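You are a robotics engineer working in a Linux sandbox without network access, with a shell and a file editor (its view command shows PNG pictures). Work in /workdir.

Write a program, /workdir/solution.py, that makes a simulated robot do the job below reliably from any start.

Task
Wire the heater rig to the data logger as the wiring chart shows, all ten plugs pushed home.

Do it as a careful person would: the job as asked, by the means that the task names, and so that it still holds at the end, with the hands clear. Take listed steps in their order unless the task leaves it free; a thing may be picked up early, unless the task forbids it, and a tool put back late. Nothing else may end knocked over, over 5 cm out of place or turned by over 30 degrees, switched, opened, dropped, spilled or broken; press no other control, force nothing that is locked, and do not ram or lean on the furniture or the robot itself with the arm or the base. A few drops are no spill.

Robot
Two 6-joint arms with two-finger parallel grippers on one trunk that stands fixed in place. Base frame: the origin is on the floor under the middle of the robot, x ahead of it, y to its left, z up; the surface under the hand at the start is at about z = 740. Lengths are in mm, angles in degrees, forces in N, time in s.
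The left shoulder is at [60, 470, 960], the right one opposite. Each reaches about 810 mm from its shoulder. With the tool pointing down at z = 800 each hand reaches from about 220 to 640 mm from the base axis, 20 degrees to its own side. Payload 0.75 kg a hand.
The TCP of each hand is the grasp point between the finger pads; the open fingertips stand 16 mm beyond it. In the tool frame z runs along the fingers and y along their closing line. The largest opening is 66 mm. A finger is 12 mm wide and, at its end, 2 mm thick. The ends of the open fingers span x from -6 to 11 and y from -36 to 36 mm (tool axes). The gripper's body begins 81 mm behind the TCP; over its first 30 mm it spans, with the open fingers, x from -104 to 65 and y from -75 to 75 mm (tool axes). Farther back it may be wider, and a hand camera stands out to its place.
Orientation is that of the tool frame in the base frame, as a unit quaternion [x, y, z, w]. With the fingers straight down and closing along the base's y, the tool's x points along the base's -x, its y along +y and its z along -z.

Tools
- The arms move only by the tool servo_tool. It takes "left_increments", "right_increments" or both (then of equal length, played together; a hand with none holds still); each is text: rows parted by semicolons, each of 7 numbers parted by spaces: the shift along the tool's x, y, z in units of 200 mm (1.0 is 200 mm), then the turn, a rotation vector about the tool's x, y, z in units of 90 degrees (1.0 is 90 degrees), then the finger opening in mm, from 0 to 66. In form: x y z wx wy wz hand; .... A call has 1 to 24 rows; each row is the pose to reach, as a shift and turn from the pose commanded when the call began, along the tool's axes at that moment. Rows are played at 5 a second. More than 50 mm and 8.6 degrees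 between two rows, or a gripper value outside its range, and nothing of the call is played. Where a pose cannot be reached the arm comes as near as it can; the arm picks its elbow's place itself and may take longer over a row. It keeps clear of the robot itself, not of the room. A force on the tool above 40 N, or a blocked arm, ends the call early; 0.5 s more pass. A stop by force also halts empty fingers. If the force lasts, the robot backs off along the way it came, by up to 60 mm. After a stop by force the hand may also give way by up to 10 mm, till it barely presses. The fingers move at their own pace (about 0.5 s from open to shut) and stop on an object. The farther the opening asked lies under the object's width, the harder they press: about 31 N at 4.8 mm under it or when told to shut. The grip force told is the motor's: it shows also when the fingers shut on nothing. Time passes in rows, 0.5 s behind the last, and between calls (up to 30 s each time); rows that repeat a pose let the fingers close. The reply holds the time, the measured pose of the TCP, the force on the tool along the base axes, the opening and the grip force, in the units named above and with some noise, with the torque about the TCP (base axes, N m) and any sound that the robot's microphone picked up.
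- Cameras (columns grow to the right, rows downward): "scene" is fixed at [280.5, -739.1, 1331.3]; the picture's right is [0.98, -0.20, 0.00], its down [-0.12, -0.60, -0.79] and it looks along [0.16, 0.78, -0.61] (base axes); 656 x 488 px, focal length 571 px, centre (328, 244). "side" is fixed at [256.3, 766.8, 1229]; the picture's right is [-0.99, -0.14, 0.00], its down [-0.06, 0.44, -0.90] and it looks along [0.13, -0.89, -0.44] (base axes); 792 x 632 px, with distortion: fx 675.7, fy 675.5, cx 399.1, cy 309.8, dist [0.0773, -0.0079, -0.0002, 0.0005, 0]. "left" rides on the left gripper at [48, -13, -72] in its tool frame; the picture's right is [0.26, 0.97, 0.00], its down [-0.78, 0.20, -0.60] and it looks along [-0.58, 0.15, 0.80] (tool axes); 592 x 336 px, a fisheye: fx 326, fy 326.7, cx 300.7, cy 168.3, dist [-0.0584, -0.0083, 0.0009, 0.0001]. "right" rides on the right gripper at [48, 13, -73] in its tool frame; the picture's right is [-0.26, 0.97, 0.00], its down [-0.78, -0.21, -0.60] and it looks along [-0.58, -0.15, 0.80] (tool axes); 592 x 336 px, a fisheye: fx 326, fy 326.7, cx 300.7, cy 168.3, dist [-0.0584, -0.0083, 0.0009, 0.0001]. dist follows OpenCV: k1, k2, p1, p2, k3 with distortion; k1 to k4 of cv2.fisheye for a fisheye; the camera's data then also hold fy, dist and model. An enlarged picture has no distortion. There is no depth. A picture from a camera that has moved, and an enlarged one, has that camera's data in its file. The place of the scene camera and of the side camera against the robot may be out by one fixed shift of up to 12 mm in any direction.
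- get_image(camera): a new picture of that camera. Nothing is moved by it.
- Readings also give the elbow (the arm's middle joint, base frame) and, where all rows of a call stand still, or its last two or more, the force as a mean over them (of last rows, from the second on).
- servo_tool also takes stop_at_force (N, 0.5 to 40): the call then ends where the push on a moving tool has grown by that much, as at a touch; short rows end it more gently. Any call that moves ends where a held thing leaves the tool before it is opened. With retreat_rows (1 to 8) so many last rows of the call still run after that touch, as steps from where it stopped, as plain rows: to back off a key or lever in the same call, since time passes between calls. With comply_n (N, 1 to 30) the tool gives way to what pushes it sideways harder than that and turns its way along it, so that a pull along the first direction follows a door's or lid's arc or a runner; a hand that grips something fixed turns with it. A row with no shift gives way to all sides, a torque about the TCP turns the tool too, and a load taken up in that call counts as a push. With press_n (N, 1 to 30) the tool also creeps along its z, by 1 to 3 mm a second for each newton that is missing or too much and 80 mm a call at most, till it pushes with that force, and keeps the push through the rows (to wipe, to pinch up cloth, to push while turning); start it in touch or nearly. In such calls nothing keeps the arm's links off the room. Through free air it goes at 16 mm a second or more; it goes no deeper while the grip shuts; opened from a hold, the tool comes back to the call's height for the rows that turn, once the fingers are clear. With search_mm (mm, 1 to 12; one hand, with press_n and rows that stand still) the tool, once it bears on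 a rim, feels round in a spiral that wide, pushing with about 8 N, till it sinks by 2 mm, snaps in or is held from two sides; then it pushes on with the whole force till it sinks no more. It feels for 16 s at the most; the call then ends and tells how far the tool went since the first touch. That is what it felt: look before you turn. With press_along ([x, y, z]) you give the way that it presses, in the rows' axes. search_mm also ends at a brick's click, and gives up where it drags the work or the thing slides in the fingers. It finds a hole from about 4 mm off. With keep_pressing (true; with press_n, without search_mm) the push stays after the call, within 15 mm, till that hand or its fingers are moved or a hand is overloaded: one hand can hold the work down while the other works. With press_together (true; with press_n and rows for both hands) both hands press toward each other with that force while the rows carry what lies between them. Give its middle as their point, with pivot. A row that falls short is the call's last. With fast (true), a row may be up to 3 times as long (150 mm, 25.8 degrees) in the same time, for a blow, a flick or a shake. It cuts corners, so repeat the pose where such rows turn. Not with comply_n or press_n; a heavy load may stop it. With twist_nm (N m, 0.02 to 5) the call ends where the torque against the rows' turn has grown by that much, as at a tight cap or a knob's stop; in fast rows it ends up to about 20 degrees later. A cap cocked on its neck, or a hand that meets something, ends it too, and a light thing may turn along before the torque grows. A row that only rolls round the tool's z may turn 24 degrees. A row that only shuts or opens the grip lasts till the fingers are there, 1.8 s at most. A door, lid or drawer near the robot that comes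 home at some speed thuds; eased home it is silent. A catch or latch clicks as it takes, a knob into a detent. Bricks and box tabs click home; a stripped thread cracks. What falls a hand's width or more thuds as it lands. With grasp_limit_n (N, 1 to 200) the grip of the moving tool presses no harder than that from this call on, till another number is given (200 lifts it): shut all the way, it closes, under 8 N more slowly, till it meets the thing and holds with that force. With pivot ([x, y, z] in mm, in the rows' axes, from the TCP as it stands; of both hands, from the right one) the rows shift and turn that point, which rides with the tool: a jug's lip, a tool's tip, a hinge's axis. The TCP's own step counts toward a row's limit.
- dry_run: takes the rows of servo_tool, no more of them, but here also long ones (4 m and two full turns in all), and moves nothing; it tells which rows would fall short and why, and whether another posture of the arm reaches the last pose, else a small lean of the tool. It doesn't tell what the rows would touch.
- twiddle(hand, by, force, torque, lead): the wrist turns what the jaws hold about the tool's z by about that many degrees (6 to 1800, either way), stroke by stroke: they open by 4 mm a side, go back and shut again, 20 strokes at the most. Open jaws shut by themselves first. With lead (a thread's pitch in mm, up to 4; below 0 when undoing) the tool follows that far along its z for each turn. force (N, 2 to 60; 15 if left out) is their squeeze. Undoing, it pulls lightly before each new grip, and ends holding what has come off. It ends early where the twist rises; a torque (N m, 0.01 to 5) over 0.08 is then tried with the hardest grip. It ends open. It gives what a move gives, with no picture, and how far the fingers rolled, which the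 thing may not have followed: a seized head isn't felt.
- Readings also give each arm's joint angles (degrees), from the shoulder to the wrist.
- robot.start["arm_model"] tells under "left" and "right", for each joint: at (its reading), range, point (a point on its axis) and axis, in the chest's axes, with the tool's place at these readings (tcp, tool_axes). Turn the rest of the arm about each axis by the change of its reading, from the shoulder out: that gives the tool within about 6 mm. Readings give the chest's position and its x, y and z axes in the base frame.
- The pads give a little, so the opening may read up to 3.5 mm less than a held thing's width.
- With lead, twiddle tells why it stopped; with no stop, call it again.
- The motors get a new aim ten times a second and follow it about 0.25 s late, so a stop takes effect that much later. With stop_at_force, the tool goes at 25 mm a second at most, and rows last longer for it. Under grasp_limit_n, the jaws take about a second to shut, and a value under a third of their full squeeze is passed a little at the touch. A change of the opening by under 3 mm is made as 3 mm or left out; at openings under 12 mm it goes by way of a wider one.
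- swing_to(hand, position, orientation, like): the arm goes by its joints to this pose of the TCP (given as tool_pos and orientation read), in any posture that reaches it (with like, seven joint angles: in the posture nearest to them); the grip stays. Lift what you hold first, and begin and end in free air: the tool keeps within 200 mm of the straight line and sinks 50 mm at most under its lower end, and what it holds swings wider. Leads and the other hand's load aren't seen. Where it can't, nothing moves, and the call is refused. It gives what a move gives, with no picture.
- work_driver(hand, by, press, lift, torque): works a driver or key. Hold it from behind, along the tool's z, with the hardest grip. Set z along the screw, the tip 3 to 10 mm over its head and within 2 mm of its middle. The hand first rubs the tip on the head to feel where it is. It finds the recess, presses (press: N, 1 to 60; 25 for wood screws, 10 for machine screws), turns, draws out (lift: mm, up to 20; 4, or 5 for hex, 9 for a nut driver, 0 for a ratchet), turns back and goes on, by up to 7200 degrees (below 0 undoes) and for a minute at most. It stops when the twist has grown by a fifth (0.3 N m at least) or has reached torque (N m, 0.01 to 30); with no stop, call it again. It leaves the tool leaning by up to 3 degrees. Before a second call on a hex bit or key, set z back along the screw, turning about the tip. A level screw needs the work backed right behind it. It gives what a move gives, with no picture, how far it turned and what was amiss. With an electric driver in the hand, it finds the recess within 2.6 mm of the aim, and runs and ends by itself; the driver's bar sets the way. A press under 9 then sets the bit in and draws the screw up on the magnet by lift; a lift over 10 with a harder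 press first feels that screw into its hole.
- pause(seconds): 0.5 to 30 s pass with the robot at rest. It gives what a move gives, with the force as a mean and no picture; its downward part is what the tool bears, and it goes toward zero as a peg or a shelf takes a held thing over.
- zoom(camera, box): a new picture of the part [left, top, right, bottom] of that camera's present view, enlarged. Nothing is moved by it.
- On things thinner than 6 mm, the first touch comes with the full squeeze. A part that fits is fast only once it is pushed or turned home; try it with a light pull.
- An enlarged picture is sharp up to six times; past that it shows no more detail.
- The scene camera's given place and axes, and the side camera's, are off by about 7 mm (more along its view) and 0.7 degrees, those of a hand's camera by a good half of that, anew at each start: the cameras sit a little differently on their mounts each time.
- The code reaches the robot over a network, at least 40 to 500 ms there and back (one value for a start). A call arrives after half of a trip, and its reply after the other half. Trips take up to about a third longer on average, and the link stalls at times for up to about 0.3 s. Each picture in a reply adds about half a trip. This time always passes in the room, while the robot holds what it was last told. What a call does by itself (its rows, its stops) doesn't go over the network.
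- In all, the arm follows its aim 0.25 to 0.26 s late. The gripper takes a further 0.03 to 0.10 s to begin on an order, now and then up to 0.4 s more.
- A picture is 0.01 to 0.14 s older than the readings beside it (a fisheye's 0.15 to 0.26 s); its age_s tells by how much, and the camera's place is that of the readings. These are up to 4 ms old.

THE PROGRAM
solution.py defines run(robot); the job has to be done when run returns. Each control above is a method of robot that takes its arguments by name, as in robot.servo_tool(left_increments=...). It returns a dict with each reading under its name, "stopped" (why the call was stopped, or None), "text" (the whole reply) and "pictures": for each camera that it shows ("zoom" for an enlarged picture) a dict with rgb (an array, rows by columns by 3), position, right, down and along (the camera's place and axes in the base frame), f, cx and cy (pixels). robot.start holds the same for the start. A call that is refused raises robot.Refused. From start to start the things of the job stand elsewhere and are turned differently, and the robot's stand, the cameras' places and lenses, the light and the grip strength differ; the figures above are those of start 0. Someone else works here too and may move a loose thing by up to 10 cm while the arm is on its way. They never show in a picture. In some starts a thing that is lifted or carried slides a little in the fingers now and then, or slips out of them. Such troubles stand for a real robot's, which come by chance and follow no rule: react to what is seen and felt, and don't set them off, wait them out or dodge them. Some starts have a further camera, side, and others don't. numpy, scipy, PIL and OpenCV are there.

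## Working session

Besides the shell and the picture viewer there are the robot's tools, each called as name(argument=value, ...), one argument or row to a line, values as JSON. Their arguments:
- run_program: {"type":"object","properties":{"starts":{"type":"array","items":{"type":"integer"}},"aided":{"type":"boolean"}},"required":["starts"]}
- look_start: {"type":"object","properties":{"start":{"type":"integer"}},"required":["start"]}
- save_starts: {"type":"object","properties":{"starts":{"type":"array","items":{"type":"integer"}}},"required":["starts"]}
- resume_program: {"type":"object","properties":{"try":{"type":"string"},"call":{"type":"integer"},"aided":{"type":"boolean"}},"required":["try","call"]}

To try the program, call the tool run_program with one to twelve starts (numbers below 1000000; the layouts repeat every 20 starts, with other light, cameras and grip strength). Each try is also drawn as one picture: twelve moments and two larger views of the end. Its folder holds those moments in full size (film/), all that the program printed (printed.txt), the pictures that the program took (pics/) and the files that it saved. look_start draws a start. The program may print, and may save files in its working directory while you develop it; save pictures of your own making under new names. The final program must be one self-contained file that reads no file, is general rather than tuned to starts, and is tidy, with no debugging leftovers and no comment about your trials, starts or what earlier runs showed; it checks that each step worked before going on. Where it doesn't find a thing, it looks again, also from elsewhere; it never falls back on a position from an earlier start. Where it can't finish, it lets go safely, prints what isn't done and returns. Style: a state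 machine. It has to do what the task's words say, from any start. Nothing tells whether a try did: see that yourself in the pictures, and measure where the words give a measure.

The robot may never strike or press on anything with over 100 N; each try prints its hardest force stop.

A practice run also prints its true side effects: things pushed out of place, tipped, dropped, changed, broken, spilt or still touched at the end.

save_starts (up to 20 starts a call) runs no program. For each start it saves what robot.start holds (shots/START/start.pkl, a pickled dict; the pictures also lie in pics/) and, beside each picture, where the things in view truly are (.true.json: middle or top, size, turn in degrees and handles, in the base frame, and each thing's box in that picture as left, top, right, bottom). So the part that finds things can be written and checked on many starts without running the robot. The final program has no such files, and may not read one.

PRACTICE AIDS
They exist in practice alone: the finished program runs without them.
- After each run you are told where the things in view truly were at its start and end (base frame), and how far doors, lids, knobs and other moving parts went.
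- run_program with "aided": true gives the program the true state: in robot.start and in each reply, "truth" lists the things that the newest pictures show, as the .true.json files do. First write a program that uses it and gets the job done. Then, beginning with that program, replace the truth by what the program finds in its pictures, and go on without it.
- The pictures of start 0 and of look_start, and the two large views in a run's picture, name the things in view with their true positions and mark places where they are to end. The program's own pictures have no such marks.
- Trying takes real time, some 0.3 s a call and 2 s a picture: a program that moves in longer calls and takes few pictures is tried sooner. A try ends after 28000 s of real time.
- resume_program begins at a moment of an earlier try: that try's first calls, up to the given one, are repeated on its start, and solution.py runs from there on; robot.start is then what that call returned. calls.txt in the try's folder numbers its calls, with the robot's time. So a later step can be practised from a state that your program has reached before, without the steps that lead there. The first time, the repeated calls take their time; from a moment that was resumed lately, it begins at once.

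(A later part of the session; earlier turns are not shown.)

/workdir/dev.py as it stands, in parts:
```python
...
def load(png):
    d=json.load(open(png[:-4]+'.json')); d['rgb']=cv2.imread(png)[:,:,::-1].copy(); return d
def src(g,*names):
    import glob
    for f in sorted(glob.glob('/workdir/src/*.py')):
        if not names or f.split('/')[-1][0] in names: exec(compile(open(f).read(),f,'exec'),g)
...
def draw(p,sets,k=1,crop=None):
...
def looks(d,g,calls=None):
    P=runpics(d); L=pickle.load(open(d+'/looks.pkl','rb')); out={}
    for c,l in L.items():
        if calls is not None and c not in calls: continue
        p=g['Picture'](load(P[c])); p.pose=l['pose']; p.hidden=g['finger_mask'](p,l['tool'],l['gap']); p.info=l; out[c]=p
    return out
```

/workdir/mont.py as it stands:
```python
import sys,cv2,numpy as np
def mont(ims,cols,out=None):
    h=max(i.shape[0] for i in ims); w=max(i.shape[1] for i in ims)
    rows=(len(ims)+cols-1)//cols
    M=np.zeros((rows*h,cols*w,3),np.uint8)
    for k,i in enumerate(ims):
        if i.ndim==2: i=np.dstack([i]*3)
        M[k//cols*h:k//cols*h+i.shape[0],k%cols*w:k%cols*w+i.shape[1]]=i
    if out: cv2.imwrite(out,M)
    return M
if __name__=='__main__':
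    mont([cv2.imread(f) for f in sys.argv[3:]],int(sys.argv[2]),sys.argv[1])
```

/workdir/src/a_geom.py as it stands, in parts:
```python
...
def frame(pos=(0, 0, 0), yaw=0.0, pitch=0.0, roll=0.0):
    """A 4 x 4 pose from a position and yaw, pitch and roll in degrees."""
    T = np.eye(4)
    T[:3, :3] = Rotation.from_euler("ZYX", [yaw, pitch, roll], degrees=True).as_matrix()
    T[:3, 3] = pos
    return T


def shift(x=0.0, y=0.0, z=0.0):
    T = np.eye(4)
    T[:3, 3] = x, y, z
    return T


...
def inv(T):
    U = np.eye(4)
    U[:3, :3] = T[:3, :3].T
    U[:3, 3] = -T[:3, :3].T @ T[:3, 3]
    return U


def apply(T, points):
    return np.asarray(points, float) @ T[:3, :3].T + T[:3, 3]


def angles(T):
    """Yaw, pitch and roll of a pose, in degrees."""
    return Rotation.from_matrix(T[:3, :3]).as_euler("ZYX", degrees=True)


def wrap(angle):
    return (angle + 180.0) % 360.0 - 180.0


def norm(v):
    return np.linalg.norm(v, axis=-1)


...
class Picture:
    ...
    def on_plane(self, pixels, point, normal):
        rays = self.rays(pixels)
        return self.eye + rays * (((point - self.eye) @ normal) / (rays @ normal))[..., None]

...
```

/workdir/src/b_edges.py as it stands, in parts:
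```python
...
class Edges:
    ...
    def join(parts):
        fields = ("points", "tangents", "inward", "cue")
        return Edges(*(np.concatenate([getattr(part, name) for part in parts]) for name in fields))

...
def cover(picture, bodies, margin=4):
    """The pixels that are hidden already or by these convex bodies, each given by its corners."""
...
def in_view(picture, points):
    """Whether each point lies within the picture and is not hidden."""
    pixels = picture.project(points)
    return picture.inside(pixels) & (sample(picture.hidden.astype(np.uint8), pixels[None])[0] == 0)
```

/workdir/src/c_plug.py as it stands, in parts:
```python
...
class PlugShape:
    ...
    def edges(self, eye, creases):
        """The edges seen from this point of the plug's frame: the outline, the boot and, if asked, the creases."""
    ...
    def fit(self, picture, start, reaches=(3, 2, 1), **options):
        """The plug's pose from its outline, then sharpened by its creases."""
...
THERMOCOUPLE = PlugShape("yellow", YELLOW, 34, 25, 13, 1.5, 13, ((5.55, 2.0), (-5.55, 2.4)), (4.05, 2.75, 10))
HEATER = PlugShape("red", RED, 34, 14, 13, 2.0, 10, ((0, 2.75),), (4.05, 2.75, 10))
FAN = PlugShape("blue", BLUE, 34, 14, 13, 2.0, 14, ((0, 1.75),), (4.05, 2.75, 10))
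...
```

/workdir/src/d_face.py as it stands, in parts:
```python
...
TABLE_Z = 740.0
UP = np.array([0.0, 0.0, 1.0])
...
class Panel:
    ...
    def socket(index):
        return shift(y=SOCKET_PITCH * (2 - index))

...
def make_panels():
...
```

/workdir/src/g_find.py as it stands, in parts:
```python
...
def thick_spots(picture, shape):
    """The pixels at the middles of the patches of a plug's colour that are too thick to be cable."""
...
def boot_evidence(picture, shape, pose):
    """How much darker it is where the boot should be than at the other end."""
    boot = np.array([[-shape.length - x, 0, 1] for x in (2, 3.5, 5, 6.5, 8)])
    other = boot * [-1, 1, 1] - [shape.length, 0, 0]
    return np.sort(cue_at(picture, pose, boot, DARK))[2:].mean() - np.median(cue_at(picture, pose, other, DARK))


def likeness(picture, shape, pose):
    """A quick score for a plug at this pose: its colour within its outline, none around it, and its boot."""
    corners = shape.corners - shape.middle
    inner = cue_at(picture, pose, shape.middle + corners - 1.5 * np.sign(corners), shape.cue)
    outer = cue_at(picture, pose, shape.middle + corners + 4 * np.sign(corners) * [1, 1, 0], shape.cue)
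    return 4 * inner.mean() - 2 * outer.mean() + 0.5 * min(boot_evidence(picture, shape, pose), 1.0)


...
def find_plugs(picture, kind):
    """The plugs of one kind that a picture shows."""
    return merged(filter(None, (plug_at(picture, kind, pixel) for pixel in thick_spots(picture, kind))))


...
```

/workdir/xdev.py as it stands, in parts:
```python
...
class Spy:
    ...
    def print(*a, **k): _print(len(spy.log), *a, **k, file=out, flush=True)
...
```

run_program(
  starts=[21,22,23,24,25,26,27,28,29,30,31,32],
  aided=true,
)

```text
start 21: the program ran to its end; ended at 137 s after 74 calls; force stops 0; side effects: none; picture: runs/012_start21/film.png
truly, at the start (base frame, mm): thermocouple lead middle [268.0, -32.0, 742.0]; thermocouple plug middle [265.0, 218.0, 746.0], turned 1.0 degrees; thermocouple plug middle [271.0, -281.0, 746.0], turned -179.0 degrees; thermocouple lead middle [332.0, -119.0, 743.0]; thermocouple plug middle [322.0, 130.0, 746.0], turned 0.0 degrees; thermocouple plug middle [376.0, -363.0, 746.0], turned -164.0 degrees; thermocouple lead middle [368.0, -16.0, 742.0]; thermocouple plug middle [382.0, 232.0, 746.0], turned -3.0 degrees; thermocouple plug middle [403.0, -258.0, 746.0], turned -157.0 degrees; heater lead middle [349.0, -209.0, 743.0]; heater plug middle [385.0, 30.0, 746.0], turned 3.0 degrees; heater plug middle [305.0, -451.0, 746.0], turned 171.0 degrees; fan lead middle [461.0, 6.0, 742.0]; fan plug middle [480.0, 255.0, 746.0], turned -4.0 degrees; fan plug middle [444.0, -243.0, 746.0], turned 176.0 degrees; wiring chart middle [696.0, -136.0, 906.0], turned -91.0 degrees
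truly, at the end (base frame, mm): thermocouple lead middle [268.0, -32.0, 742.0]; thermocouple plug middle [265.0, 218.0, 746.0], turned 1.0 degrees; thermocouple plug middle [271.0, -281.0, 746.0], turned -179.0 degrees; thermocouple lead middle [332.0, -119.0, 743.0]; thermocouple plug middle [322.0, 130.0, 746.0], turned 0.0 degrees; thermocouple plug middle [376.0, -363.0, 746.0], turned -164.0 degrees; thermocouple lead middle [368.0, -16.0, 742.0]; thermocouple plug middle [382.0, 232.0, 746.0], turned -3.0 degrees; thermocouple plug middle [403.0, -258.0, 746.0], turned -157.0 degrees; heater lead middle [349.0, -209.0, 743.0]; heater plug middle [385.0, 30.0, 746.0], turned 3.0 degrees; heater plug middle [305.0, -451.0, 746.0], turned 171.0 degrees; fan lead middle [461.0, 6.0, 742.0]; fan plug middle [480.0, 255.0, 746.0], turned -4.0 degrees; fan plug middle [444.0, -243.0, 746.0], turned 176.0 degrees; wiring chart middle [696.0, -136.0, 906.0], turned -91.0 degrees
home 0 setbacks 0 real s 113

start 22: the program ran to its end; ended at 125 s after 62 calls; force stops 0; side effects: none; picture: runs/012_start22/film.png
truly, at the start (base frame, mm): thermocouple lead middle [377.0, 117.0, 742.0]; thermocouple plug middle [430.0, 361.0, 746.0], turned -12.0 degrees; thermocouple plug middle [323.0, -127.0, 746.0], turned 168.0 degrees; thermocouple lead middle [379.0, -90.0, 743.0]; thermocouple plug middle [404.0, 157.0, 747.0], turned -14.0 degrees; thermocouple plug middle [383.0, -339.0, 746.0], turned -179.0 degrees; thermocouple lead middle [388.0, 30.0, 743.0]; thermocouple plug middle [361.0, 276.0, 746.0], turned 1.0 degrees; thermocouple plug middle [402.0, -217.0, 746.0], turned -178.0 degrees; heater lead middle [481.0, -174.0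, 743.0]; heater plug middle [528.0, 68.0, 746.0], turned -11.0 degrees; heater plug middle [450.0, -419.0, 746.0], turned 173.0 degrees; fan lead middle [496.0, 28.0, 742.0]; fan plug middle [482.0, 278.0, 746.0], turned 3.0 degrees; fan plug middle [513.0, -221.0, 746.0], turned -177.0 degrees; wiring chart middle [756.0, -77.0, 906.0], turned -91.0 degrees
truly, at the end (base frame, mm): thermocouple lead middle [377.0, 117.0, 742.0]; thermocouple plug middle [430.0, 361.0, 746.0], turned -12.0 degrees; thermocouple plug middle [323.0, -127.0, 746.0], turned 168.0 degrees; thermocouple lead middle [379.0, -90.0, 743.0]; thermocouple plug middle [404.0, 157.0, 747.0], turned -14.0 degrees; thermocouple plug middle [383.0, -339.0, 746.0], turned -179.0 degrees; thermocouple lead middle [388.0, 30.0, 743.0]; thermocouple plug middle [361.0, 276.0, 746.0], turned 1.0 degrees; thermocouple plug middle [402.0, -217.0, 746.0], turned -178.0 degrees; heater lead middle [481.0, -174.0, 743.0]; heater plug middle [528.0, 68.0, 746.0], turned -11.0 degrees; heater plug middle [450.0, -419.0, 746.0], turned 173.0 degrees; fan lead middle [496.0, 28.0, 742.0]; fan plug middle [482.0, 278.0, 746.0], turned 3.0 degrees; fan plug middle [513.0, -221.0, 746.0], turned -177.0 degrees; antistatic foam pad middle [370.0, -720.0, 810.0]
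home 0 setbacks 0 real s 105

start 23: the program ran to its end; ended at 114 s after 62 calls; force stops 0; side effects: none; picture: runs/012_start23/film.png
truly, at the start (base frame, mm): thermocouple lead middle [328.0, 15.0, 742.0]; thermocouple plug middle [320.0, 264.0, 746.0], turned 2.0 degrees; thermocouple plug middle [337.0, -234.0, 746.0], turned -178.0 degrees; thermocouple lead middle [413.0, -148.0, 742.0]; thermocouple plug middle [373.0, 98.0, 746.0], turned 12.0 degrees; thermocouple plug middle [454.0, -394.0, 746.0], turned -171.0 degrees; thermocouple lead middle [456.0, -28.0, 742.0]; thermocouple plug middle [435.0, 220.0, 746.0], turned 7.0 degrees; thermocouple plug middle [473.0, -277.0, 746.0], turned -176.0 degrees; heater lead middle [470.0, -131.0, 743.0]; heater plug middle [406.0, 107.0, 746.0], turned 21.0 degrees; heater plug middle [509.0, -376.0, 746.0], turned -172.0 degrees; fan lead middle [498.0, 59.0, 742.0]; fan plug middle [492.0, 309.0, 746.0], turned 2.0 degrees; fan plug middle [507.0, -191.0, 746.0], turned -178.0 degrees
truly, at the end (base frame, mm): thermocouple lead middle [328.0, 15.0, 742.0]; thermocouple plug middle [320.0, 264.0, 746.0], turned 2.0 degrees; thermocouple plug middle [337.0, -234.0, 746.0], turned -178.0 degrees; thermocouple lead middle [413.0, -148.0, 742.0]; thermocouple plug middle [373.0, 98.0, 746.0], turned 12.0 degrees; thermocouple plug middle [454.0, -394.0, 746.0], turned -171.0 degrees; thermocouple lead middle [456.0, -28.0, 742.0]; thermocouple plug middle [435.0, 220.0, 746.0], turned 7.0 degrees; thermocouple plug middle [473.0, -277.0, 746.0], turned -176.0 degrees; heater lead middle [470.0, -131.0, 743.0]; heater plug middle [406.0, 107.0, 746.0], turned 21.0 degrees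; heater plug middle [509.0, -376.0, 746.0], turned -172.0 degrees; fan lead middle [498.0, 59.0, 742.0]; fan plug middle [492.0, 309.0, 746.0], turned 2.0 degrees; fan plug middle [507.0, -191.0, 746.0], turned -178.0 degrees; antistatic foam pad middle [370.0, -720.0, 810.0]
home 0 setbacks 0 real s 103

start 24: the program ran to its end; ended at 115 s after 62 calls; force stops 0; side effects: none; picture: runs/012_start24/film.png
truly, at the start (base frame, mm): thermocouple lead middle [324.0, 25.0, 742.0]; thermocouple plug middle [319.0, 275.0, 746.0], turned 1.0 degrees; thermocouple plug middle [328.0, -224.0, 746.0], turned -179.0 degrees; thermocouple lead middle [356.0, -104.0, 742.0]; thermocouple plug middle [373.0, 145.0, 746.0], turned -4.0 degrees; thermocouple plug middle [340.0, -353.0, 746.0], turned 176.0 degrees; thermocouple lead middle [419.0, 21.0, 742.0]; thermocouple plug middle [428.0, 269.0, 746.0], turned -10.0 degrees; thermocouple plug middle [414.0, -228.0, 746.0], turned 178.0 degrees; heater lead middle [440.0, -73.0, 742.0]; heater plug middle [438.0, 175.0, 746.0], turned 4.0 degrees; heater plug middle [443.0, -321.0, 746.0], turned -179.0 degrees; fan lead middle [493.0, -62.0, 742.0]; fan plug middle [509.0, 187.0, 746.0], turned -3.0 degrees; fan plug middle [479.0, -312.0, 746.0], turned 177.0 degrees; wiring chart middle [760.0, -78.0, 906.0], turned -91.0 degrees
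truly, at the end (base frame, mm): thermocouple lead middle [324.0, 25.0, 742.0]; thermocouple plug middle [319.0, 275.0, 746.0], turned 1.0 degrees; thermocouple plug middle [328.0, -224.0, 746.0], turned -179.0 degrees; thermocouple lead middle [356.0, -104.0, 742.0]; thermocouple plug middle [373.0, 145.0, 746.0], turned -4.0 degrees; thermocouple plug middle [340.0, -353.0, 746.0], turned 176.0 degrees; thermocouple lead middle [419.0, 21.0, 742.0]; thermocouple plug middle [428.0, 269.0, 746.0], turned -10.0 degrees; thermocouple plug middle [414.0, -228.0, 746.0], turned 178.0 degrees; heater lead middle [440.0, -73.0, 742.0]; heater plug middle [438.0, 175.0, 746.0], turned 4.0 degrees; heater plug middle [443.0, -321.0, 746.0], turned -179.0 degrees; fan lead middle [493.0, -62.0, 742.0]; fan plug middle [509.0, 187.0, 746.0], turned -3.0 degrees; fan plug middle [479.0, -312.0, 746.0], turned 177.0 degrees; antistatic foam pad middle [370.0, -720.0, 810.0]
home 0 setbacks 0 real s 97

start 25: the program ran to its end; ended at 110 s after 62 calls; force stops 0; side effects: none; picture: runs/012_start25/film.png
truly, at the start (base frame, mm): thermocouple lead middle [324.0, 63.0, 742.0]; thermocouple plug middle [329.0, 312.0, 746.0], turned -1.0 degrees; thermocouple plug middle [319.0, -187.0, 746.0], turned 179.0 degrees; thermocouple lead middle [357.0, -64.0, 742.0]; thermocouple plug middle [364.0, 185.0, 746.0], turned -1.0 degrees; thermocouple plug middle [353.0, -313.0, 746.0], turned 179.0 degrees; thermocouple lead middle [390.0, 21.0, 742.0]; thermocouple plug middle [382.0, 270.0, 746.0], turned 2.0 degrees; thermocouple plug middle [395.0, -228.0, 746.0], turned -178.0 degrees; heater lead middle [512.0, -109.0, 742.0]; heater plug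 middle [484.0, 137.0, 746.0], turned 6.0 degrees; heater plug middle [540.0, -355.0, 746.0], turned -174.0 degrees; fan lead middle [487.0, 16.0, 742.0]; fan plug middle [464.0, 265.0, 746.0], turned 5.0 degrees; fan plug middle [511.0, -233.0, 746.0], turned -175.0 degrees
truly, at the end (base frame, mm): thermocouple lead middle [324.0, 63.0, 742.0]; thermocouple plug middle [329.0, 312.0, 746.0], turned -1.0 degrees; thermocouple plug middle [319.0, -187.0, 746.0], turned 179.0 degrees; thermocouple lead middle [357.0, -64.0, 742.0]; thermocouple plug middle [364.0, 185.0, 746.0], turned -1.0 degrees; thermocouple plug middle [353.0, -313.0, 746.0], turned 179.0 degrees; thermocouple lead middle [390.0, 21.0, 742.0]; thermocouple plug middle [382.0, 270.0, 746.0], turned 2.0 degrees; thermocouple plug middle [395.0, -228.0, 746.0], turned -178.0 degrees; heater lead middle [512.0, -109.0, 742.0]; heater plug middle [484.0, 137.0, 746.0], turned 6.0 degrees; heater plug middle [540.0, -355.0, 746.0], turned -174.0 degrees; fan lead middle [487.0, 16.0, 742.0]; fan plug middle [464.0, 265.0, 746.0], turned 5.0 degrees; fan plug middle [511.0, -233.0, 746.0], turned -175.0 degrees; antistatic foam pad middle [370.0, -720.0, 810.0]
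home 0 setbacks 0 real s 94

start 26: the program ran to its end; ended at 100 s after 58 calls; force stops 0; side effects: none; picture: runs/012_start26/film.png
truly, at the start (base frame, mm): thermocouple lead middle [349.0, -32.0, 742.0]; thermocouple plug middle [364.0, 217.0, 746.0], turned -3.0 degrees; thermocouple plug middle [334.0, -281.0, 746.0], turned 177.0 degrees; thermocouple lead middle [475.0, -197.0, 743.0]; thermocouple plug middle [518.0, 47.0, 747.0], turned -16.0 degrees; thermocouple plug middle [452.0, -446.0, 746.0], turned 175.0 degrees; thermocouple lead middle [432.0, 27.0, 743.0]; thermocouple plug middle [472.0, 270.0, 746.0], turned -8.0 degrees; thermocouple plug middle [404.0, -217.0, 746.0], turned 178.0 degrees; heater lead middle [414.0, -113.0, 744.0]; heater plug middle [428.0, 132.0, 746.0], turned -13.0 degrees; heater plug middle [413.0, -361.0, 746.0], turned 179.0 degrees; fan lead middle [494.0, -109.0, 742.0]; fan plug middle [492.0, 141.0, 746.0], turned 0.0 degrees; fan plug middle [494.0, -358.0, 746.0], turned -180.0 degrees
truly, at the end (base frame, mm): thermocouple lead middle [349.0, -32.0, 742.0]; thermocouple plug middle [364.0, 217.0, 746.0], turned -3.0 degrees; thermocouple plug middle [334.0, -281.0, 746.0], turned 177.0 degrees; thermocouple lead middle [475.0, -197.0, 743.0]; thermocouple plug middle [518.0, 47.0, 747.0], turned -16.0 degrees; thermocouple plug middle [452.0, -446.0, 746.0], turned 175.0 degrees; thermocouple lead middle [432.0, 27.0, 743.0]; thermocouple plug middle [472.0, 270.0, 746.0], turned -8.0 degrees; thermocouple plug middle [404.0, -217.0, 746.0], turned 178.0 degrees; heater lead middle [414.0, -113.0, 744.0]; heater plug middle [428.0, 132.0, 746.0], turned -13.0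 degrees; heater plug middle [413.0, -361.0, 746.0], turned 179.0 degrees; fan lead middle [494.0, -109.0, 742.0]; fan plug middle [492.0, 141.0, 746.0], turned 0.0 degrees; fan plug middle [494.0, -358.0, 746.0], turned -180.0 degrees
home 0 setbacks 0 real s 89

start 27: the program ran to its end; ended at 104 s after 62 calls; force stops 0; side effects: none; picture: runs/012_start27/film.png
truly, at the start (base frame, mm): thermocouple lead middle [227.0, 49.0, 742.0]; thermocouple plug middle [227.0, 298.0, 746.0], turned 0.0 degrees; thermocouple plug middle [226.0, -201.0, 746.0], turned 180.0 degrees; thermocouple lead middle [248.0, -26.0, 742.0]; thermocouple plug middle [260.0, 222.0, 746.0], turned -3.0 degrees; thermocouple plug middle [237.0, -276.0, 746.0], turned 176.0 degrees; thermocouple lead middle [307.0, 79.0, 742.0]; thermocouple plug middle [312.0, 329.0, 746.0], turned -1.0 degrees; thermocouple plug middle [300.0, -170.0, 746.0], turned 179.0 degrees; heater lead middle [368.0, -111.0, 743.0]; heater plug middle [389.0, 135.0, 747.0], turned -4.0 degrees; heater plug middle [346.0, -358.0, 746.0], turned 175.0 degrees; fan lead middle [388.0, 2.0, 742.0]; fan plug middle [377.0, 252.0, 746.0], turned 3.0 degrees; fan plug middle [402.0, -247.0, 746.0], turned -177.0 degrees; wiring chart middle [652.0, -124.0, 906.0], turned -89.0 degrees
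truly, at the end (base frame, mm): thermocouple lead middle [227.0, 49.0, 742.0]; thermocouple plug middle [227.0, 298.0, 746.0], turned 0.0 degrees; thermocouple plug middle [226.0, -201.0, 746.0], turned 180.0 degrees; thermocouple lead middle [248.0, -26.0, 742.0]; thermocouple plug middle [260.0, 222.0, 746.0], turned -3.0 degrees; thermocouple plug middle [237.0, -276.0, 746.0], turned 176.0 degrees; thermocouple lead middle [307.0, 79.0, 742.0]; thermocouple plug middle [312.0, 329.0, 746.0], turned -1.0 degrees; thermocouple plug middle [300.0, -170.0, 746.0], turned 179.0 degrees; heater lead middle [368.0, -111.0, 743.0]; heater plug middle [389.0, 135.0, 747.0], turned -4.0 degrees; heater plug middle [346.0, -358.0, 746.0], turned 175.0 degrees; fan lead middle [388.0, 2.0, 742.0]; fan plug middle [377.0, 252.0, 746.0], turned 3.0 degrees; fan plug middle [402.0, -247.0, 746.0], turned -177.0 degrees; wiring chart middle [652.0, -124.0, 906.0], turned -89.0 degrees
home 0 setbacks 0 real s 97

start 28: the program ran to its end; ended at 128 s after 62 calls; force stops 0; side effects: none; picture: runs/012_start28/film.png
truly, at the start (base frame, mm): thermocouple lead middle [271.0, -72.0, 742.0]; thermocouple plug middle [266.0, 178.0, 746.0], turned 1.0 degrees; thermocouple plug middle [275.0, -321.0, 746.0], turned -179.0 degrees; thermocouple lead middle [331.0, -72.0, 742.0]; thermocouple plug middle [333.0, 178.0, 746.0], turned 0.0 degrees; thermocouple plug middle [331.0, -321.0, 746.0], turned 180.0 degrees; thermocouple lead middle [357.0, 18.0, 742.0]; thermocouple plug middle [351.0, 268.0, 746.0], turned 1.0 degrees; thermocouple plug middle [361.0, -231.0, 746.0], turned -179.0 degrees; heater lead middle [416.0, -137.0, 742.0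]; heater plug middle [388.0, 109.0, 746.0], turned 6.0 degrees; heater plug middle [442.0, -383.0, 746.0], turned -174.0 degrees; fan lead middle [430.0, 67.0, 743.0]; fan plug middle [439.0, 316.0, 746.0], turned -2.0 degrees; fan plug middle [390.0, -178.0, 747.0], turned 157.0 degrees
truly, at the end (base frame, mm): thermocouple lead middle [271.0, -72.0, 742.0]; thermocouple plug middle [266.0, 178.0, 746.0], turned 1.0 degrees; thermocouple plug middle [275.0, -321.0, 746.0], turned -179.0 degrees; thermocouple lead middle [331.0, -72.0, 742.0]; thermocouple plug middle [333.0, 178.0, 746.0], turned 0.0 degrees; thermocouple plug middle [331.0, -321.0, 746.0], turned 180.0 degrees; thermocouple lead middle [357.0, 18.0, 742.0]; thermocouple plug middle [351.0, 268.0, 746.0], turned 1.0 degrees; thermocouple plug middle [361.0, -231.0, 746.0], turned -179.0 degrees; heater lead middle [416.0, -137.0, 742.0]; heater plug middle [388.0, 109.0, 746.0], turned 6.0 degrees; heater plug middle [442.0, -383.0, 746.0], turned -174.0 degrees; fan lead middle [430.0, 67.0, 743.0]; fan plug middle [439.0, 316.0, 746.0], turned -2.0 degrees; fan plug middle [390.0, -178.0, 747.0], turned 157.0 degrees; antistatic foam pad middle [320.0, -720.0, 810.0]
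home 0 setbacks 0 real s 108

start 29: the program ran to its end; ended at 104 s after 62 calls; force stops 0; side effects: none; picture: runs/012_start29/film.png
truly, at the start (base frame, mm): thermocouple lead middle [279.0, 6.0, 742.0]; thermocouple plug middle [286.0, 255.0, 746.0], turned -1.0 degrees; thermocouple plug middle [273.0, -243.0, 746.0], turned 178.0 degrees; thermocouple lead middle [317.0, -113.0, 742.0]; thermocouple plug middle [322.0, 136.0, 746.0], turned -1.0 degrees; thermocouple plug middle [315.0, -363.0, 746.0], turned 179.0 degrees; thermocouple lead middle [343.0, 33.0, 742.0]; thermocouple plug middle [342.0, 283.0, 746.0], turned 0.0 degrees; thermocouple plug middle [342.0, -216.0, 746.0], turned -180.0 degrees; heater lead middle [440.0, -129.0, 742.0]; heater plug middle [453.0, 118.0, 746.0], turned -3.0 degrees; heater plug middle [431.0, -377.0, 746.0], turned 177.0 degrees; fan lead middle [468.0, 77.0, 742.0]; fan plug middle [485.0, 326.0, 746.0], turned -4.0 degrees; fan plug middle [454.0, -173.0, 746.0], turned 177.0 degrees; wiring chart middle [703.0, 17.0, 906.0], turned -93.0 degrees
truly, at the end (base frame, mm): thermocouple lead middle [279.0, 6.0, 742.0]; thermocouple plug middle [286.0, 255.0, 746.0], turned -1.0 degrees; thermocouple plug middle [273.0, -243.0, 746.0], turned 178.0 degrees; thermocouple lead middle [317.0, -113.0, 742.0]; thermocouple plug middle [322.0, 136.0, 746.0], turned -1.0 degrees; thermocouple plug middle [315.0, -363.0, 746.0], turned 179.0 degrees; thermocouple lead middle [343.0, 33.0, 742.0]; thermocouple plug middle [342.0, 283.0, 746.0], turned 0.0 degrees; thermocouple plug middle [342.0, -216.0, 746.0], turned -180.0 degrees; heater lead middle [440.0, -129.0, 742.0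]; heater plug middle [453.0, 118.0, 746.0], turned -3.0 degrees; heater plug middle [431.0, -377.0, 746.0], turned 177.0 degrees; fan lead middle [468.0, 77.0, 742.0]; fan plug middle [485.0, 326.0, 746.0], turned -4.0 degrees; fan plug middle [454.0, -173.0, 746.0], turned 177.0 degrees; antistatic foam pad middle [320.0, -720.0, 810.0]
home 0 setbacks 0 real s 95

start 30: the program ran to its end; ended at 135 s after 62 calls; force stops 0; side effects: none; picture: runs/012_start30/film.png
truly, at the start (base frame, mm): thermocouple lead middle [340.0, 75.0, 742.0]; thermocouple plug middle [350.0, 325.0, 746.0], turned -2.0 degrees; thermocouple plug middle [331.0, -174.0, 746.0], turned 178.0 degrees; thermocouple lead middle [363.0, -56.0, 742.0]; thermocouple plug middle [370.0, 193.0, 746.0], turned -1.0 degrees; thermocouple plug middle [358.0, -305.0, 746.0], turned 179.0 degrees; thermocouple lead middle [394.0, 72.0, 742.0]; thermocouple plug middle [398.0, 321.0, 746.0], turned -1.0 degrees; thermocouple plug middle [389.0, -178.0, 746.0], turned 179.0 degrees; heater lead middle [434.0, -102.0, 742.0]; heater plug middle [446.0, 146.0, 746.0], turned -3.0 degrees; heater plug middle [420.0, -349.0, 746.0], turned 177.0 degrees; fan lead middle [480.0, -1.0, 742.0]; fan plug middle [494.0, 248.0, 746.0], turned -3.0 degrees; fan plug middle [467.0, -251.0, 746.0], turned 177.0 degrees
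truly, at the end (base frame, mm): thermocouple lead middle [340.0, 75.0, 742.0]; thermocouple plug middle [350.0, 325.0, 746.0], turned -2.0 degrees; thermocouple plug middle [331.0, -174.0, 746.0], turned 178.0 degrees; thermocouple lead middle [363.0, -56.0, 742.0]; thermocouple plug middle [370.0, 193.0, 746.0], turned -1.0 degrees; thermocouple plug middle [358.0, -305.0, 746.0], turned 179.0 degrees; thermocouple lead middle [394.0, 72.0, 742.0]; thermocouple plug middle [398.0, 321.0, 746.0], turned -1.0 degrees; thermocouple plug middle [389.0, -178.0, 746.0], turned 179.0 degrees; heater lead middle [434.0, -102.0, 742.0]; heater plug middle [446.0, 146.0, 746.0], turned -3.0 degrees; heater plug middle [420.0, -349.0, 746.0], turned 177.0 degrees; fan lead middle [480.0, -1.0, 742.0]; fan plug middle [494.0, 248.0, 746.0], turned -3.0 degrees; fan plug middle [467.0, -251.0, 746.0], turned 177.0 degrees; antistatic foam pad middle [370.0, -720.0, 810.0]
home 0 setbacks 0 real s 109

start 31: the program ran to its end; ended at 120 s after 62 calls; force stops 0; side effects: none; picture: runs/012_start31/film.png
truly, at the start (base frame, mm): thermocouple lead middle [321.0, -14.0, 742.0]; thermocouple plug middle [317.0, 236.0, 746.0], turned 1.0 degrees; thermocouple plug middle [325.0, -263.0, 746.0], turned -179.0 degrees; thermocouple lead middle [385.0, -57.0, 742.0]; thermocouple plug middle [384.0, 192.0, 746.0], turned 1.0 degrees; thermocouple plug middle [389.0, -307.0, 746.0], turned -179.0 degrees; thermocouple lead middle [409.0, 37.0, 742.0]; thermocouple plug middle [410.0, 287.0, 746.0], turned 0.0 degrees; thermocouple plug middle [406.0, -212.0, 746.0], turned 180.0 degrees; heater lead middle [436.0, -76.0, 742.0]; heater plug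 middle [440.0, 172.0, 746.0], turned -1.0 degrees; heater plug middle [431.0, -324.0, 746.0], turned 179.0 degrees; fan lead middle [471.0, -31.0, 742.0]; fan plug middle [470.0, 219.0, 746.0], turned 0.0 degrees; fan plug middle [474.0, -281.0, 746.0], turned -180.0 degrees
truly, at the end (base frame, mm): thermocouple lead middle [321.0, -14.0, 742.0]; thermocouple plug middle [317.0, 236.0, 746.0], turned 1.0 degrees; thermocouple plug middle [325.0, -263.0, 746.0], turned -179.0 degrees; thermocouple lead middle [385.0, -57.0, 742.0]; thermocouple plug middle [384.0, 192.0, 746.0], turned 1.0 degrees; thermocouple plug middle [389.0, -307.0, 746.0], turned -179.0 degrees; thermocouple lead middle [409.0, 37.0, 742.0]; thermocouple plug middle [410.0, 287.0, 746.0], turned 0.0 degrees; thermocouple plug middle [406.0, -212.0, 746.0], turned 180.0 degrees; heater lead middle [436.0, -76.0, 742.0]; heater plug middle [440.0, 172.0, 746.0], turned -1.0 degrees; heater plug middle [431.0, -324.0, 746.0], turned 179.0 degrees; fan lead middle [471.0, -31.0, 742.0]; fan plug middle [470.0, 219.0, 746.0], turned 0.0 degrees; fan plug middle [474.0, -281.0, 746.0], turned -180.0 degrees; antistatic foam pad middle [370.0, -720.0, 810.0]
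home 0 setbacks 0 real s 100

start 32: the program ran to its end; ended at 107 s after 58 calls; force stops 0; side effects: none; picture: runs/012_start32/film.png
truly, at the start (base frame, mm): thermocouple lead middle [337.0, -5.0, 742.0]; thermocouple plug middle [347.0, 244.0, 746.0], turned -2.0 degrees; thermocouple plug middle [321.0, -254.0, 746.0], turned 173.0 degrees; thermocouple lead middle [349.0, -185.0, 742.0]; thermocouple plug middle [362.0, 64.0, 746.0], turned -3.0 degrees; thermocouple plug middle [333.0, -434.0, 746.0], turned 177.0 degrees; thermocouple lead middle [423.0, -93.0, 742.0]; thermocouple plug middle [432.0, 157.0, 746.0], turned -3.0 degrees; thermocouple plug middle [409.0, -342.0, 746.0], turned 177.0 degrees; heater lead middle [426.0, -170.0, 743.0]; heater plug middle [403.0, 77.0, 746.0], turned 1.0 degrees; heater plug middle [446.0, -417.0, 746.0], turned -178.0 degrees; fan lead middle [478.0, 7.0, 742.0]; fan plug middle [491.0, 256.0, 746.0], turned -3.0 degrees; fan plug middle [467.0, -243.0, 746.0], turned 177.0 degrees
truly, at the end (base frame, mm): thermocouple lead middle [337.0, -5.0, 742.0]; thermocouple plug middle [347.0, 244.0, 746.0], turned -2.0 degrees; thermocouple plug middle [321.0, -254.0, 746.0], turned 173.0 degrees; thermocouple lead middle [349.0, -185.0, 742.0]; thermocouple plug middle [362.0, 64.0, 746.0], turned -3.0 degrees; thermocouple plug middle [333.0, -434.0, 746.0], turned 177.0 degrees; thermocouple lead middle [423.0, -93.0, 742.0]; thermocouple plug middle [432.0, 157.0, 746.0], turned -3.0 degrees; thermocouple plug middle [409.0, -342.0, 746.0], turned 177.0 degrees; heater lead middle [426.0, -170.0, 743.0]; heater plug middle [403.0, 77.0, 746.0], turned 1.0 degrees;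 heater plug middle [446.0, -417.0, 746.0], turned -178.0 degrees; fan lead middle [478.0, 7.0, 742.0]; fan plug middle [491.0, 256.0, 746.0], turned -3.0 degrees; fan plug middle [467.0, -243.0, 746.0], turned 177.0 degrees
home 0 setbacks 0 real s 89
```

```bash
cd /workdir; cat > t20.py <<'E'
from dev import *
import sys,time
src(globals())
def truths(d):
    start,log=pickle.load(open(d+'/log.pkl','rb')); T={}
    for r in [start]+[l[2] for l in log]:
        for t in r.get('truth') or []:
            if 'plug' in t['name']: T[(t['name'],tuple(np.round(t['middle'])))]=t
    return list(T.values())
KIND={'thermocouple plug':THERMOCOUPLE,'heater plug':HEATER,'fan plug':FAN}
def tops(d):
    L=looks(d,globals()); return {c:p for c,p in L.items() if p.info['ends']}
if __name__=='__main__':
    d='runs/012_start21'; start,log=pickle.load(open(d+'/log.pkl','rb')); print(str(start['truth'])[:600])
    print(len(truths(d)), list(tops(d)))
E
python t20.py
```

```text
[{'name': 'thermocouple lead', 'centre': [268.0, -32.0, 742.0], 'corners': [[265.0, 190.0, 746.0], [265.0, 190.0, 746.0], [271.0, -254.0, 746.0], [271.0, -254.0, 746.0]], 'top_z': 746.0}, {'name': 'thermocouple plug', 'centre': [265.0, 218.0, 746.0], 'size': [25.0, 13.0, 57.0], 'yaw': 1.0, 'tilt': 90, 'foot_top_z': [740.0, 753.0]}, {'name': 'thermocouple plug', 'centre': [271.0, -281.0, 746.0], 'size': [25.0, 13.0, 57.0], 'yaw': -179.0, 'tilt': 90, 'foot_top_z': [740.0, 753.0]}, {'name': 'thermocouple lead', 'centre': [332.0, -119.0, 743.0], 'corners': [[322.0, 102.0, 746.0], [322.0, 102.0, 74Traceback (most recent call last):
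  File "/workdir/t20.py", line 15, in <module>
    print(len(truths(d)), list(tops(d)))
              ~~~~~~^^^
  File "/workdir/t20.py", line 8, in truths
    if 'plug' in t['name']: T[(t['name'],tuple(np.round(t['middle'])))]=t
                                                        ~^^^^^^^^^^
KeyError: 'middle'
```

```bash
cd /workdir; cat > t20.py <<'E'
from dev import *
import sys,time
src(globals())
def truths(d):
    start,log=pickle.load(open(d+'/log.pkl','rb')); T={}
    for r in [start]+[l[2] for l in log]:
        for t in r.get('truth') or []:
            if 'plug' in t['name']: T[(t['name'],tuple(np.round(np.array(t['centre'])/8)))]=t
    return list(T.values())
KIND={'thermocouple plug':THERMOCOUPLE,'heater plug':HEATER,'fan plug':FAN}
def tops(d):
    L=looks(d,globals()); return {c:p for c,p in L.items() if p.info['ends']}
def mask(p):
    panels=make_panels()
    for a,b in zip(panels,p.info['panels']): a.pose=b
    patches = [apply(panel.pose @ panel.socket(index), [(0, y, z) for y in (-15, 15) for z in (-10, 10)]) for panel in panels for index in range(5)]
    p.hidden=cover(p,patches,2); return panels
def one(s):
    d=f'runs/012_start{s}'; T=truths(d); out=[]; t0=time.time(); n=0
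    for c,p in tops(d).items():
        panels=mask(p); n+=1
        for name,kind in KIND.items():
            F=find_plugs(p,kind); used=[]
            for t in T:
                if t['name']!=name: continue
                pose=frame(t['centre'],t['yaw']+90)@shift(17+(44-kind.pin_length)/2-17)
                mid=apply(pose,kind.middle); vis=in_view(p,apply(pose,kind.outline)).mean()
                m=[f for f in F if norm((f.middle-mid)[:2])<20]
                used+=m
                if m:
                    f=m[0]; a=angles(f.pose)
                    out.append(('hit',s,c,kind.name,vis,f.share,f.shape is not kind,*(f.middle-mid),wrap(a[0]-t['yaw']-90),a[1],a[2]))
                elif vis>0.9: out.append(('miss',s,c,kind.name,vis,*mid))
            out+=[('false',s,c,kind.name,f.share,*f.middle) for f in F if f not in used]
    return out,(time.time()-t0)/n
if __name__=='__main__':
    from multiprocessing import Pool
    R=Pool(2).map(one,range(21,33)); O=[o for r in R for o in r[0]]
    f=lambda o:' '.join(f'{v:.2f}' if isinstance(v,float) and abs(v)<1.01 else f'{v:.0f}' if isinstance(v,float) else str(v) for v in o)
    H=[o for o in O if o[0]=='hit']
    bad=[o for o in H if o[6] or abs(o[9])>5 or abs(o[10])>6 or abs(o[11])>8 or abs(o[12])>12]
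    print('hits',len(H),'bad',len(bad),'miss',sum(o[0]=='miss' for o in O),'false',sum(o[0]=='false' for o in O),'s/pic',np.mean([r[1] for r in R]))
    for k in('yellow','red','blue'): print(k,np.percentile([o[5] for o in H if o[3]==k],[1,5,25,50]), np.std([o[9:] for o in H if o[3]==k],0),np.mean([o[9:] for o in H if o[3]==k],0))
    for o in bad[:25]: print(f(o))
    for o in [o for o in O if o[0]=='miss'][:25]+[o for o in O if o[0]=='false'][:25]: print(f(o))
E
export OMP_NUM_THREADS=1 OPENBLAS_NUM_THREADS=1; time python t20.py
```

```text
hits 295 bad 60 miss 199 false 31 s/pic 1.0023088852564495
yellow [0.51 0.59 0.87 0.95] [ 3.84  1.51  4.11 11.05] [ 3.41 -0.08 -1.14 -0.22]
red [0.82 0.85 0.9  0.95] [2.51 0.68 3.99 3.1 ] [ 0.65 -0.08 -0.74 -0.65]
blue [0.85 0.89 0.93 0.96] [1.69 0.63 3.72 1.26] [-0.56  0.12 -0.43 -0.13]
hit 21 50 yellow 0.54 0.74 True 12 -3 9 -5 -11 9
hit 21 50 red 1.00 0.89 False 4 -2 -0.60 -2 -9 4
hit 21 56 yellow 1.00 0.74 True 7 -0.26 6 0.67 0.05 -18
hit 21 56 red 1.00 0.97 False 4 -0.67 0.07 0.80 -9 -0.76
hit 21 63 yellow 1.00 0.88 True 7 0.91 7 3 -10 34
hit 21 63 red 1.00 0.82 False 3 -3 -5 0.96 -2 -6
hit 21 67 yellow 1.00 0.79 True 3 -1 13 1 8 -36
hit 21 69 red 1.00 0.85 False 6 1 5 0.52 10 -1
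hit 22 38 yellow 1.00 0.82 True 4 -4 8 -6 -14 -31
hit 22 38 red 1.00 0.84 False 0.04 -4 2 0.28 -9 -0.67
hit 22 40 blue 1.00 0.99 False 2 -4 -0.67 -0.76 -10 2
hit 22 51 yellow 1.00 0.80 True 5 -8 14 -6 9 14
hit 22 57 red 1.00 0.84 False -4 -8 -6 -1 -3 3
hit 23 44 yellow 1.00 0.56 True -2 2 8 2 -16 -29
hit 23 44 yellow 1.00 0.71 True 1 7 11 0.34 9 -14
hit 23 44 yellow 1.00 0.74 True -9 3 9 0.51 -6 4
hit 23 44 red 1.00 0.91 False -2 4 4 0.49 -10 -1
hit 24 44 yellow 1.00 0.68 True 4 -4 11 -3 -12 1
hit 24 51 yellow 1.00 0.91 False -3 -0.01 7 -0.32 0.40 -9
hit 24 53 red 1.00 0.95 False -5 -0.26 0.89 2 -10 -5
hit 24 53 blue 1.00 0.95 False -4 -0.16 2 0.77 -13 -1
hit 24 55 yellow 1.00 0.73 True 0.00 -0.91 11 -0.30 3 8
hit 24 59 yellow 1.00 0.52 True 5 -0.52 1 4 -11 -0.41
hit 25 38 yellow 0.95 0.74 True 5 -2 7 -0.74 0.11 -9
hit 25 44 yellow 1.00 0.71 True 3 -1 7 -0.92 2 -20
miss 21 50 yellow 1.00 322 128 746
miss 21 52 yellow 0.91 265 217 746
miss 21 52 yellow 1.00 322 128 746
miss 21 52 yellow 1.00 382 231 746
miss 21 54 yellow 1.00 265 217 746
miss 21 54 yellow 1.00 322 128 746
miss 21 54 yellow 1.00 382 231 746
miss 21 56 yellow 1.00 265 217 746
miss 21 58 yellow 1.00 322 128 746
miss 21 60 yellow 1.00 322 128 746
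miss 21 60 yellow 1.00 382 231 746
miss 21 63 yellow 1.00 402 -257 746
miss 21 65 yellow 1.00 271 -280 746
miss 21 65 yellow 1.00 376 -362 746
miss 21 67 yellow 1.00 271 -280 746
miss 21 73 yellow 1.00 271 -280 746
miss 22 38 yellow 1.00 404 156 747
miss 22 40 yellow 1.00 430 360 746
miss 22 40 yellow 1.00 361 275 746
miss 22 42 yellow 1.00 430 360 746
miss 22 42 yellow 1.00 361 275 746
miss 22 44 yellow 1.00 404 156 747
miss 22 44 yellow 1.00 361 275 746
miss 22 46 yellow 1.00 404 156 747
miss 22 48 yellow 1.00 404 156 747
false 21 52 red 0.54 542 142 736
false 21 65 yellow 0.70 315 -655 759
false 21 65 yellow 0.52 485 -662 750
false 21 67 yellow 0.65 233 -543 752
false 21 67 yellow 0.52 425 -653 758
false 22 53 yellow 0.68 369 -607 761
false 22 53 yellow 0.56 534 -620 750
false 22 55 yellow 0.52 472 -609 758
false 23 53 yellow 0.71 371 -602 760
false 24 53 yellow 0.70 357 -605 760
false 24 53 yellow 0.54 525 -616 751
false 24 55 yellow 0.69 275 -439 755
false 24 55 yellow 0.65 273 -592 755
false 25 53 yellow 0.70 350 -607 759
false 25 55 yellow 0.62 272 -451 754
false 26 36 red 0.68 643 142 747
false 26 49 yellow 0.72 365 -660 757
false 27 40 yellow 0.51 497 184 748
false 27 40 red 0.52 487 184 754
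false 27 53 yellow 0.70 264 -610 758
false 27 55 yellow 0.65 185 -612 762
false 28 40 yellow 0.56 577 204 756
false 28 53 yellow 0.69 303 -604 760
false 28 53 yellow 0.54 473 -614 750
false 29 53 yellow 0.71 309 -611 758
real	1m15.547s
user	2m15.037s
sys	0m1.215s
```

```bash
cd /workdir; cat > t21.py <<'E'
from t20 import *
d='runs/012_start21'; T=truths(d); P=tops(d); ims=[]
for c in (52,54):
    p=P[c]; mask(p); S=thick_spots(p,THERMOCOUPLE); sets=[(S,(0,0,255))]
    for px in S:
        shape=THERMOCOUPLE
        middle = p.on_plane(px, np.array([0, 0, TABLE_Z + shape.height / 2 + 1]), UP)
        guesses = [frame(middle, yaw) @ shift(shape.length / 2 + slide) for yaw in range(0, 360, 10) for slide in (0, -6, 6)]
        sc=np.array([likeness(p,shape,g) for g in guesses])
        for k in np.argsort(-sc)[:3]:
            pose,share=shape.fit(p,guesses[k],(5,3,2,1),hidden=p.hidden,spread=(6,6,4,8,8,15))
            print(c,middle,k//3*10,k%3,round(sc[k],2),'->',apply(pose,shape.middle),angles(pose),round(share,2),round(boot_evidence(p,shape,pose),2))
            if k==np.argmax(sc): sets.append((apply(pose,shape.edges(apply(inv(pose),p.eye),False).points),(255,0,255)))
    ims.append(draw(p,sets,1.3)); print(p.rgb.shape)
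mont(ims,2,'v/a.png')
E
python t21.py
```

```text
52 [269.79 215.43 747.5 ] 100 0 2.47 -> [270.07 215.29 748.58] [92.88  3.17 -3.54] 0.9 -0.05
52 [269.79 215.43 747.5 ] 80 0 2.24 -> [270.21 215.33 748.83] [92.87  3.18 -3.67] 0.89 -0.05
52 [269.79 215.43 747.5 ] 270 0 2.15 -> [269.43 215.14 747.49] [-87.82  -1.06   3.39] 0.88 0.11
52 [327.2  127.81 747.5 ] 100 0 2.31 -> [327.77 128.11 748.75] [90.32 -0.78 -4.77] 0.91 -0.14
52 [327.2  127.81 747.5 ] 270 0 2.1 -> [327.24 127.53 747.5 ] [-89.34   1.31   3.97] 0.89 0.2
52 [327.2  127.81 747.5 ] 80 0 2.05 -> [327.81 128.17 748.88] [90.22 -1.01 -4.72] 0.92 -0.15
52 [385.61 229.53 747.5 ] 100 0 2.3 -> [385.16 229.67 744.89] [87.6   1.06  0.67] 0.97 -0.01
52 [385.61 229.53 747.5 ] 260 0 2.26 -> [385.67 230.1  746.93] [-92.22  -3.48  -3.27] 0.89 0.09
52 [385.61 229.53 747.5 ] 90 0 2.23 -> [385.38 229.85 745.78] [87.88  2.49  2.03] 0.96 -0.0
52 [534.67 147.95 747.5 ] 150 0 0.94 -> [535.69 149.19 746.76] [155.08   3.13  -2.38] 0.24 0.41
52 [534.67 147.95 747.5 ] 170 0 0.92 -> [532.62 149.52 749.83] [178.78   7.21   0.62] 0.2 1.06
52 [534.67 147.95 747.5 ] 190 2 0.87 -> [532.5  146.28 750.13] [179.6    6.93  -0.07] 0.26 1.24
52 [572.94 147.95 747.5 ] 150 0 1.14 -> [571.3  149.73 746.63] [152.75  -1.51   3.08] 0.07 0.99
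52 [572.94 147.95 747.5 ] 140 1 1.06 -> [575.9  145.79 746.88] [142.58  -0.61  -0.53] 0.05 0.96
52 [572.94 147.95 747.5 ] 160 2 1.04 -> [565.2  149.5  746.58] [152.12  -1.08   2.78] 0.06 0.46
52 [560.86 563.91 747.5 ] 90 1 0.74 -> [559.44 559.3  749.44] [87.57  3.05 -3.01] 0.22 0.39
52 [560.86 563.91 747.5 ] 40 1 0.7 -> [556.01 558.19 749.12] [44.75  9.22 -2.01] 0.1 0.35
52 [560.86 563.91 747.5 ] 50 1 0.67 -> [557.37 558.28 746.19] [51.67 -1.8  -1.74] 0.17 0.36
(592, 592, 3)
54 [268.23 215.78 747.5 ] 100 0 2.54 -> [268.07 215.18 744.4 ] [90.07 -4.69 -1.56] 0.97 -0.01
54 [268.23 215.78 747.5 ] 270 0 2.26 -> [268.86 216.04 747.42] [-88.45  -4.72  -4.35] 0.88 0.09
54 [268.23 215.78 747.5 ] 90 0 2.18 -> [268.09 215.19 744.49] [90.04 -4.69 -1.6 ] 0.97 -0.01
54 [326.65 129.17 747.5 ] 270 0 2.23 -> [326.74 128.51 747.42] [-89.6    0.64  -0.11] 0.86 0.06
54 [326.65 129.17 747.5 ] 90 0 2.22 -> [326.78 128.64 747.68] [90.46 -0.16  0.19] 0.94 0.04
54 [326.65 129.17 747.5 ] 100 0 2.06 -> [326.77 128.61 747.61] [90.47 -0.04  0.16] 0.94 0.05
54 [386.07 230.89 747.5 ] 80 0 2.42 -> [385.95 230.73 746.27] [86.7   3.39  0.22] 0.96 0.13
54 [386.07 230.89 747.5 ] 90 0 2.3 -> [385.91 230.78 746.59] [86.7   3.56 -0.07] 0.96 0.13
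54 [386.07 230.89 747.5 ] 270 0 2.16 -> [385.96 230.69 746.23] [-93.05  -2.79  -0.35] 0.88 -0.0
(592, 592, 3)
```

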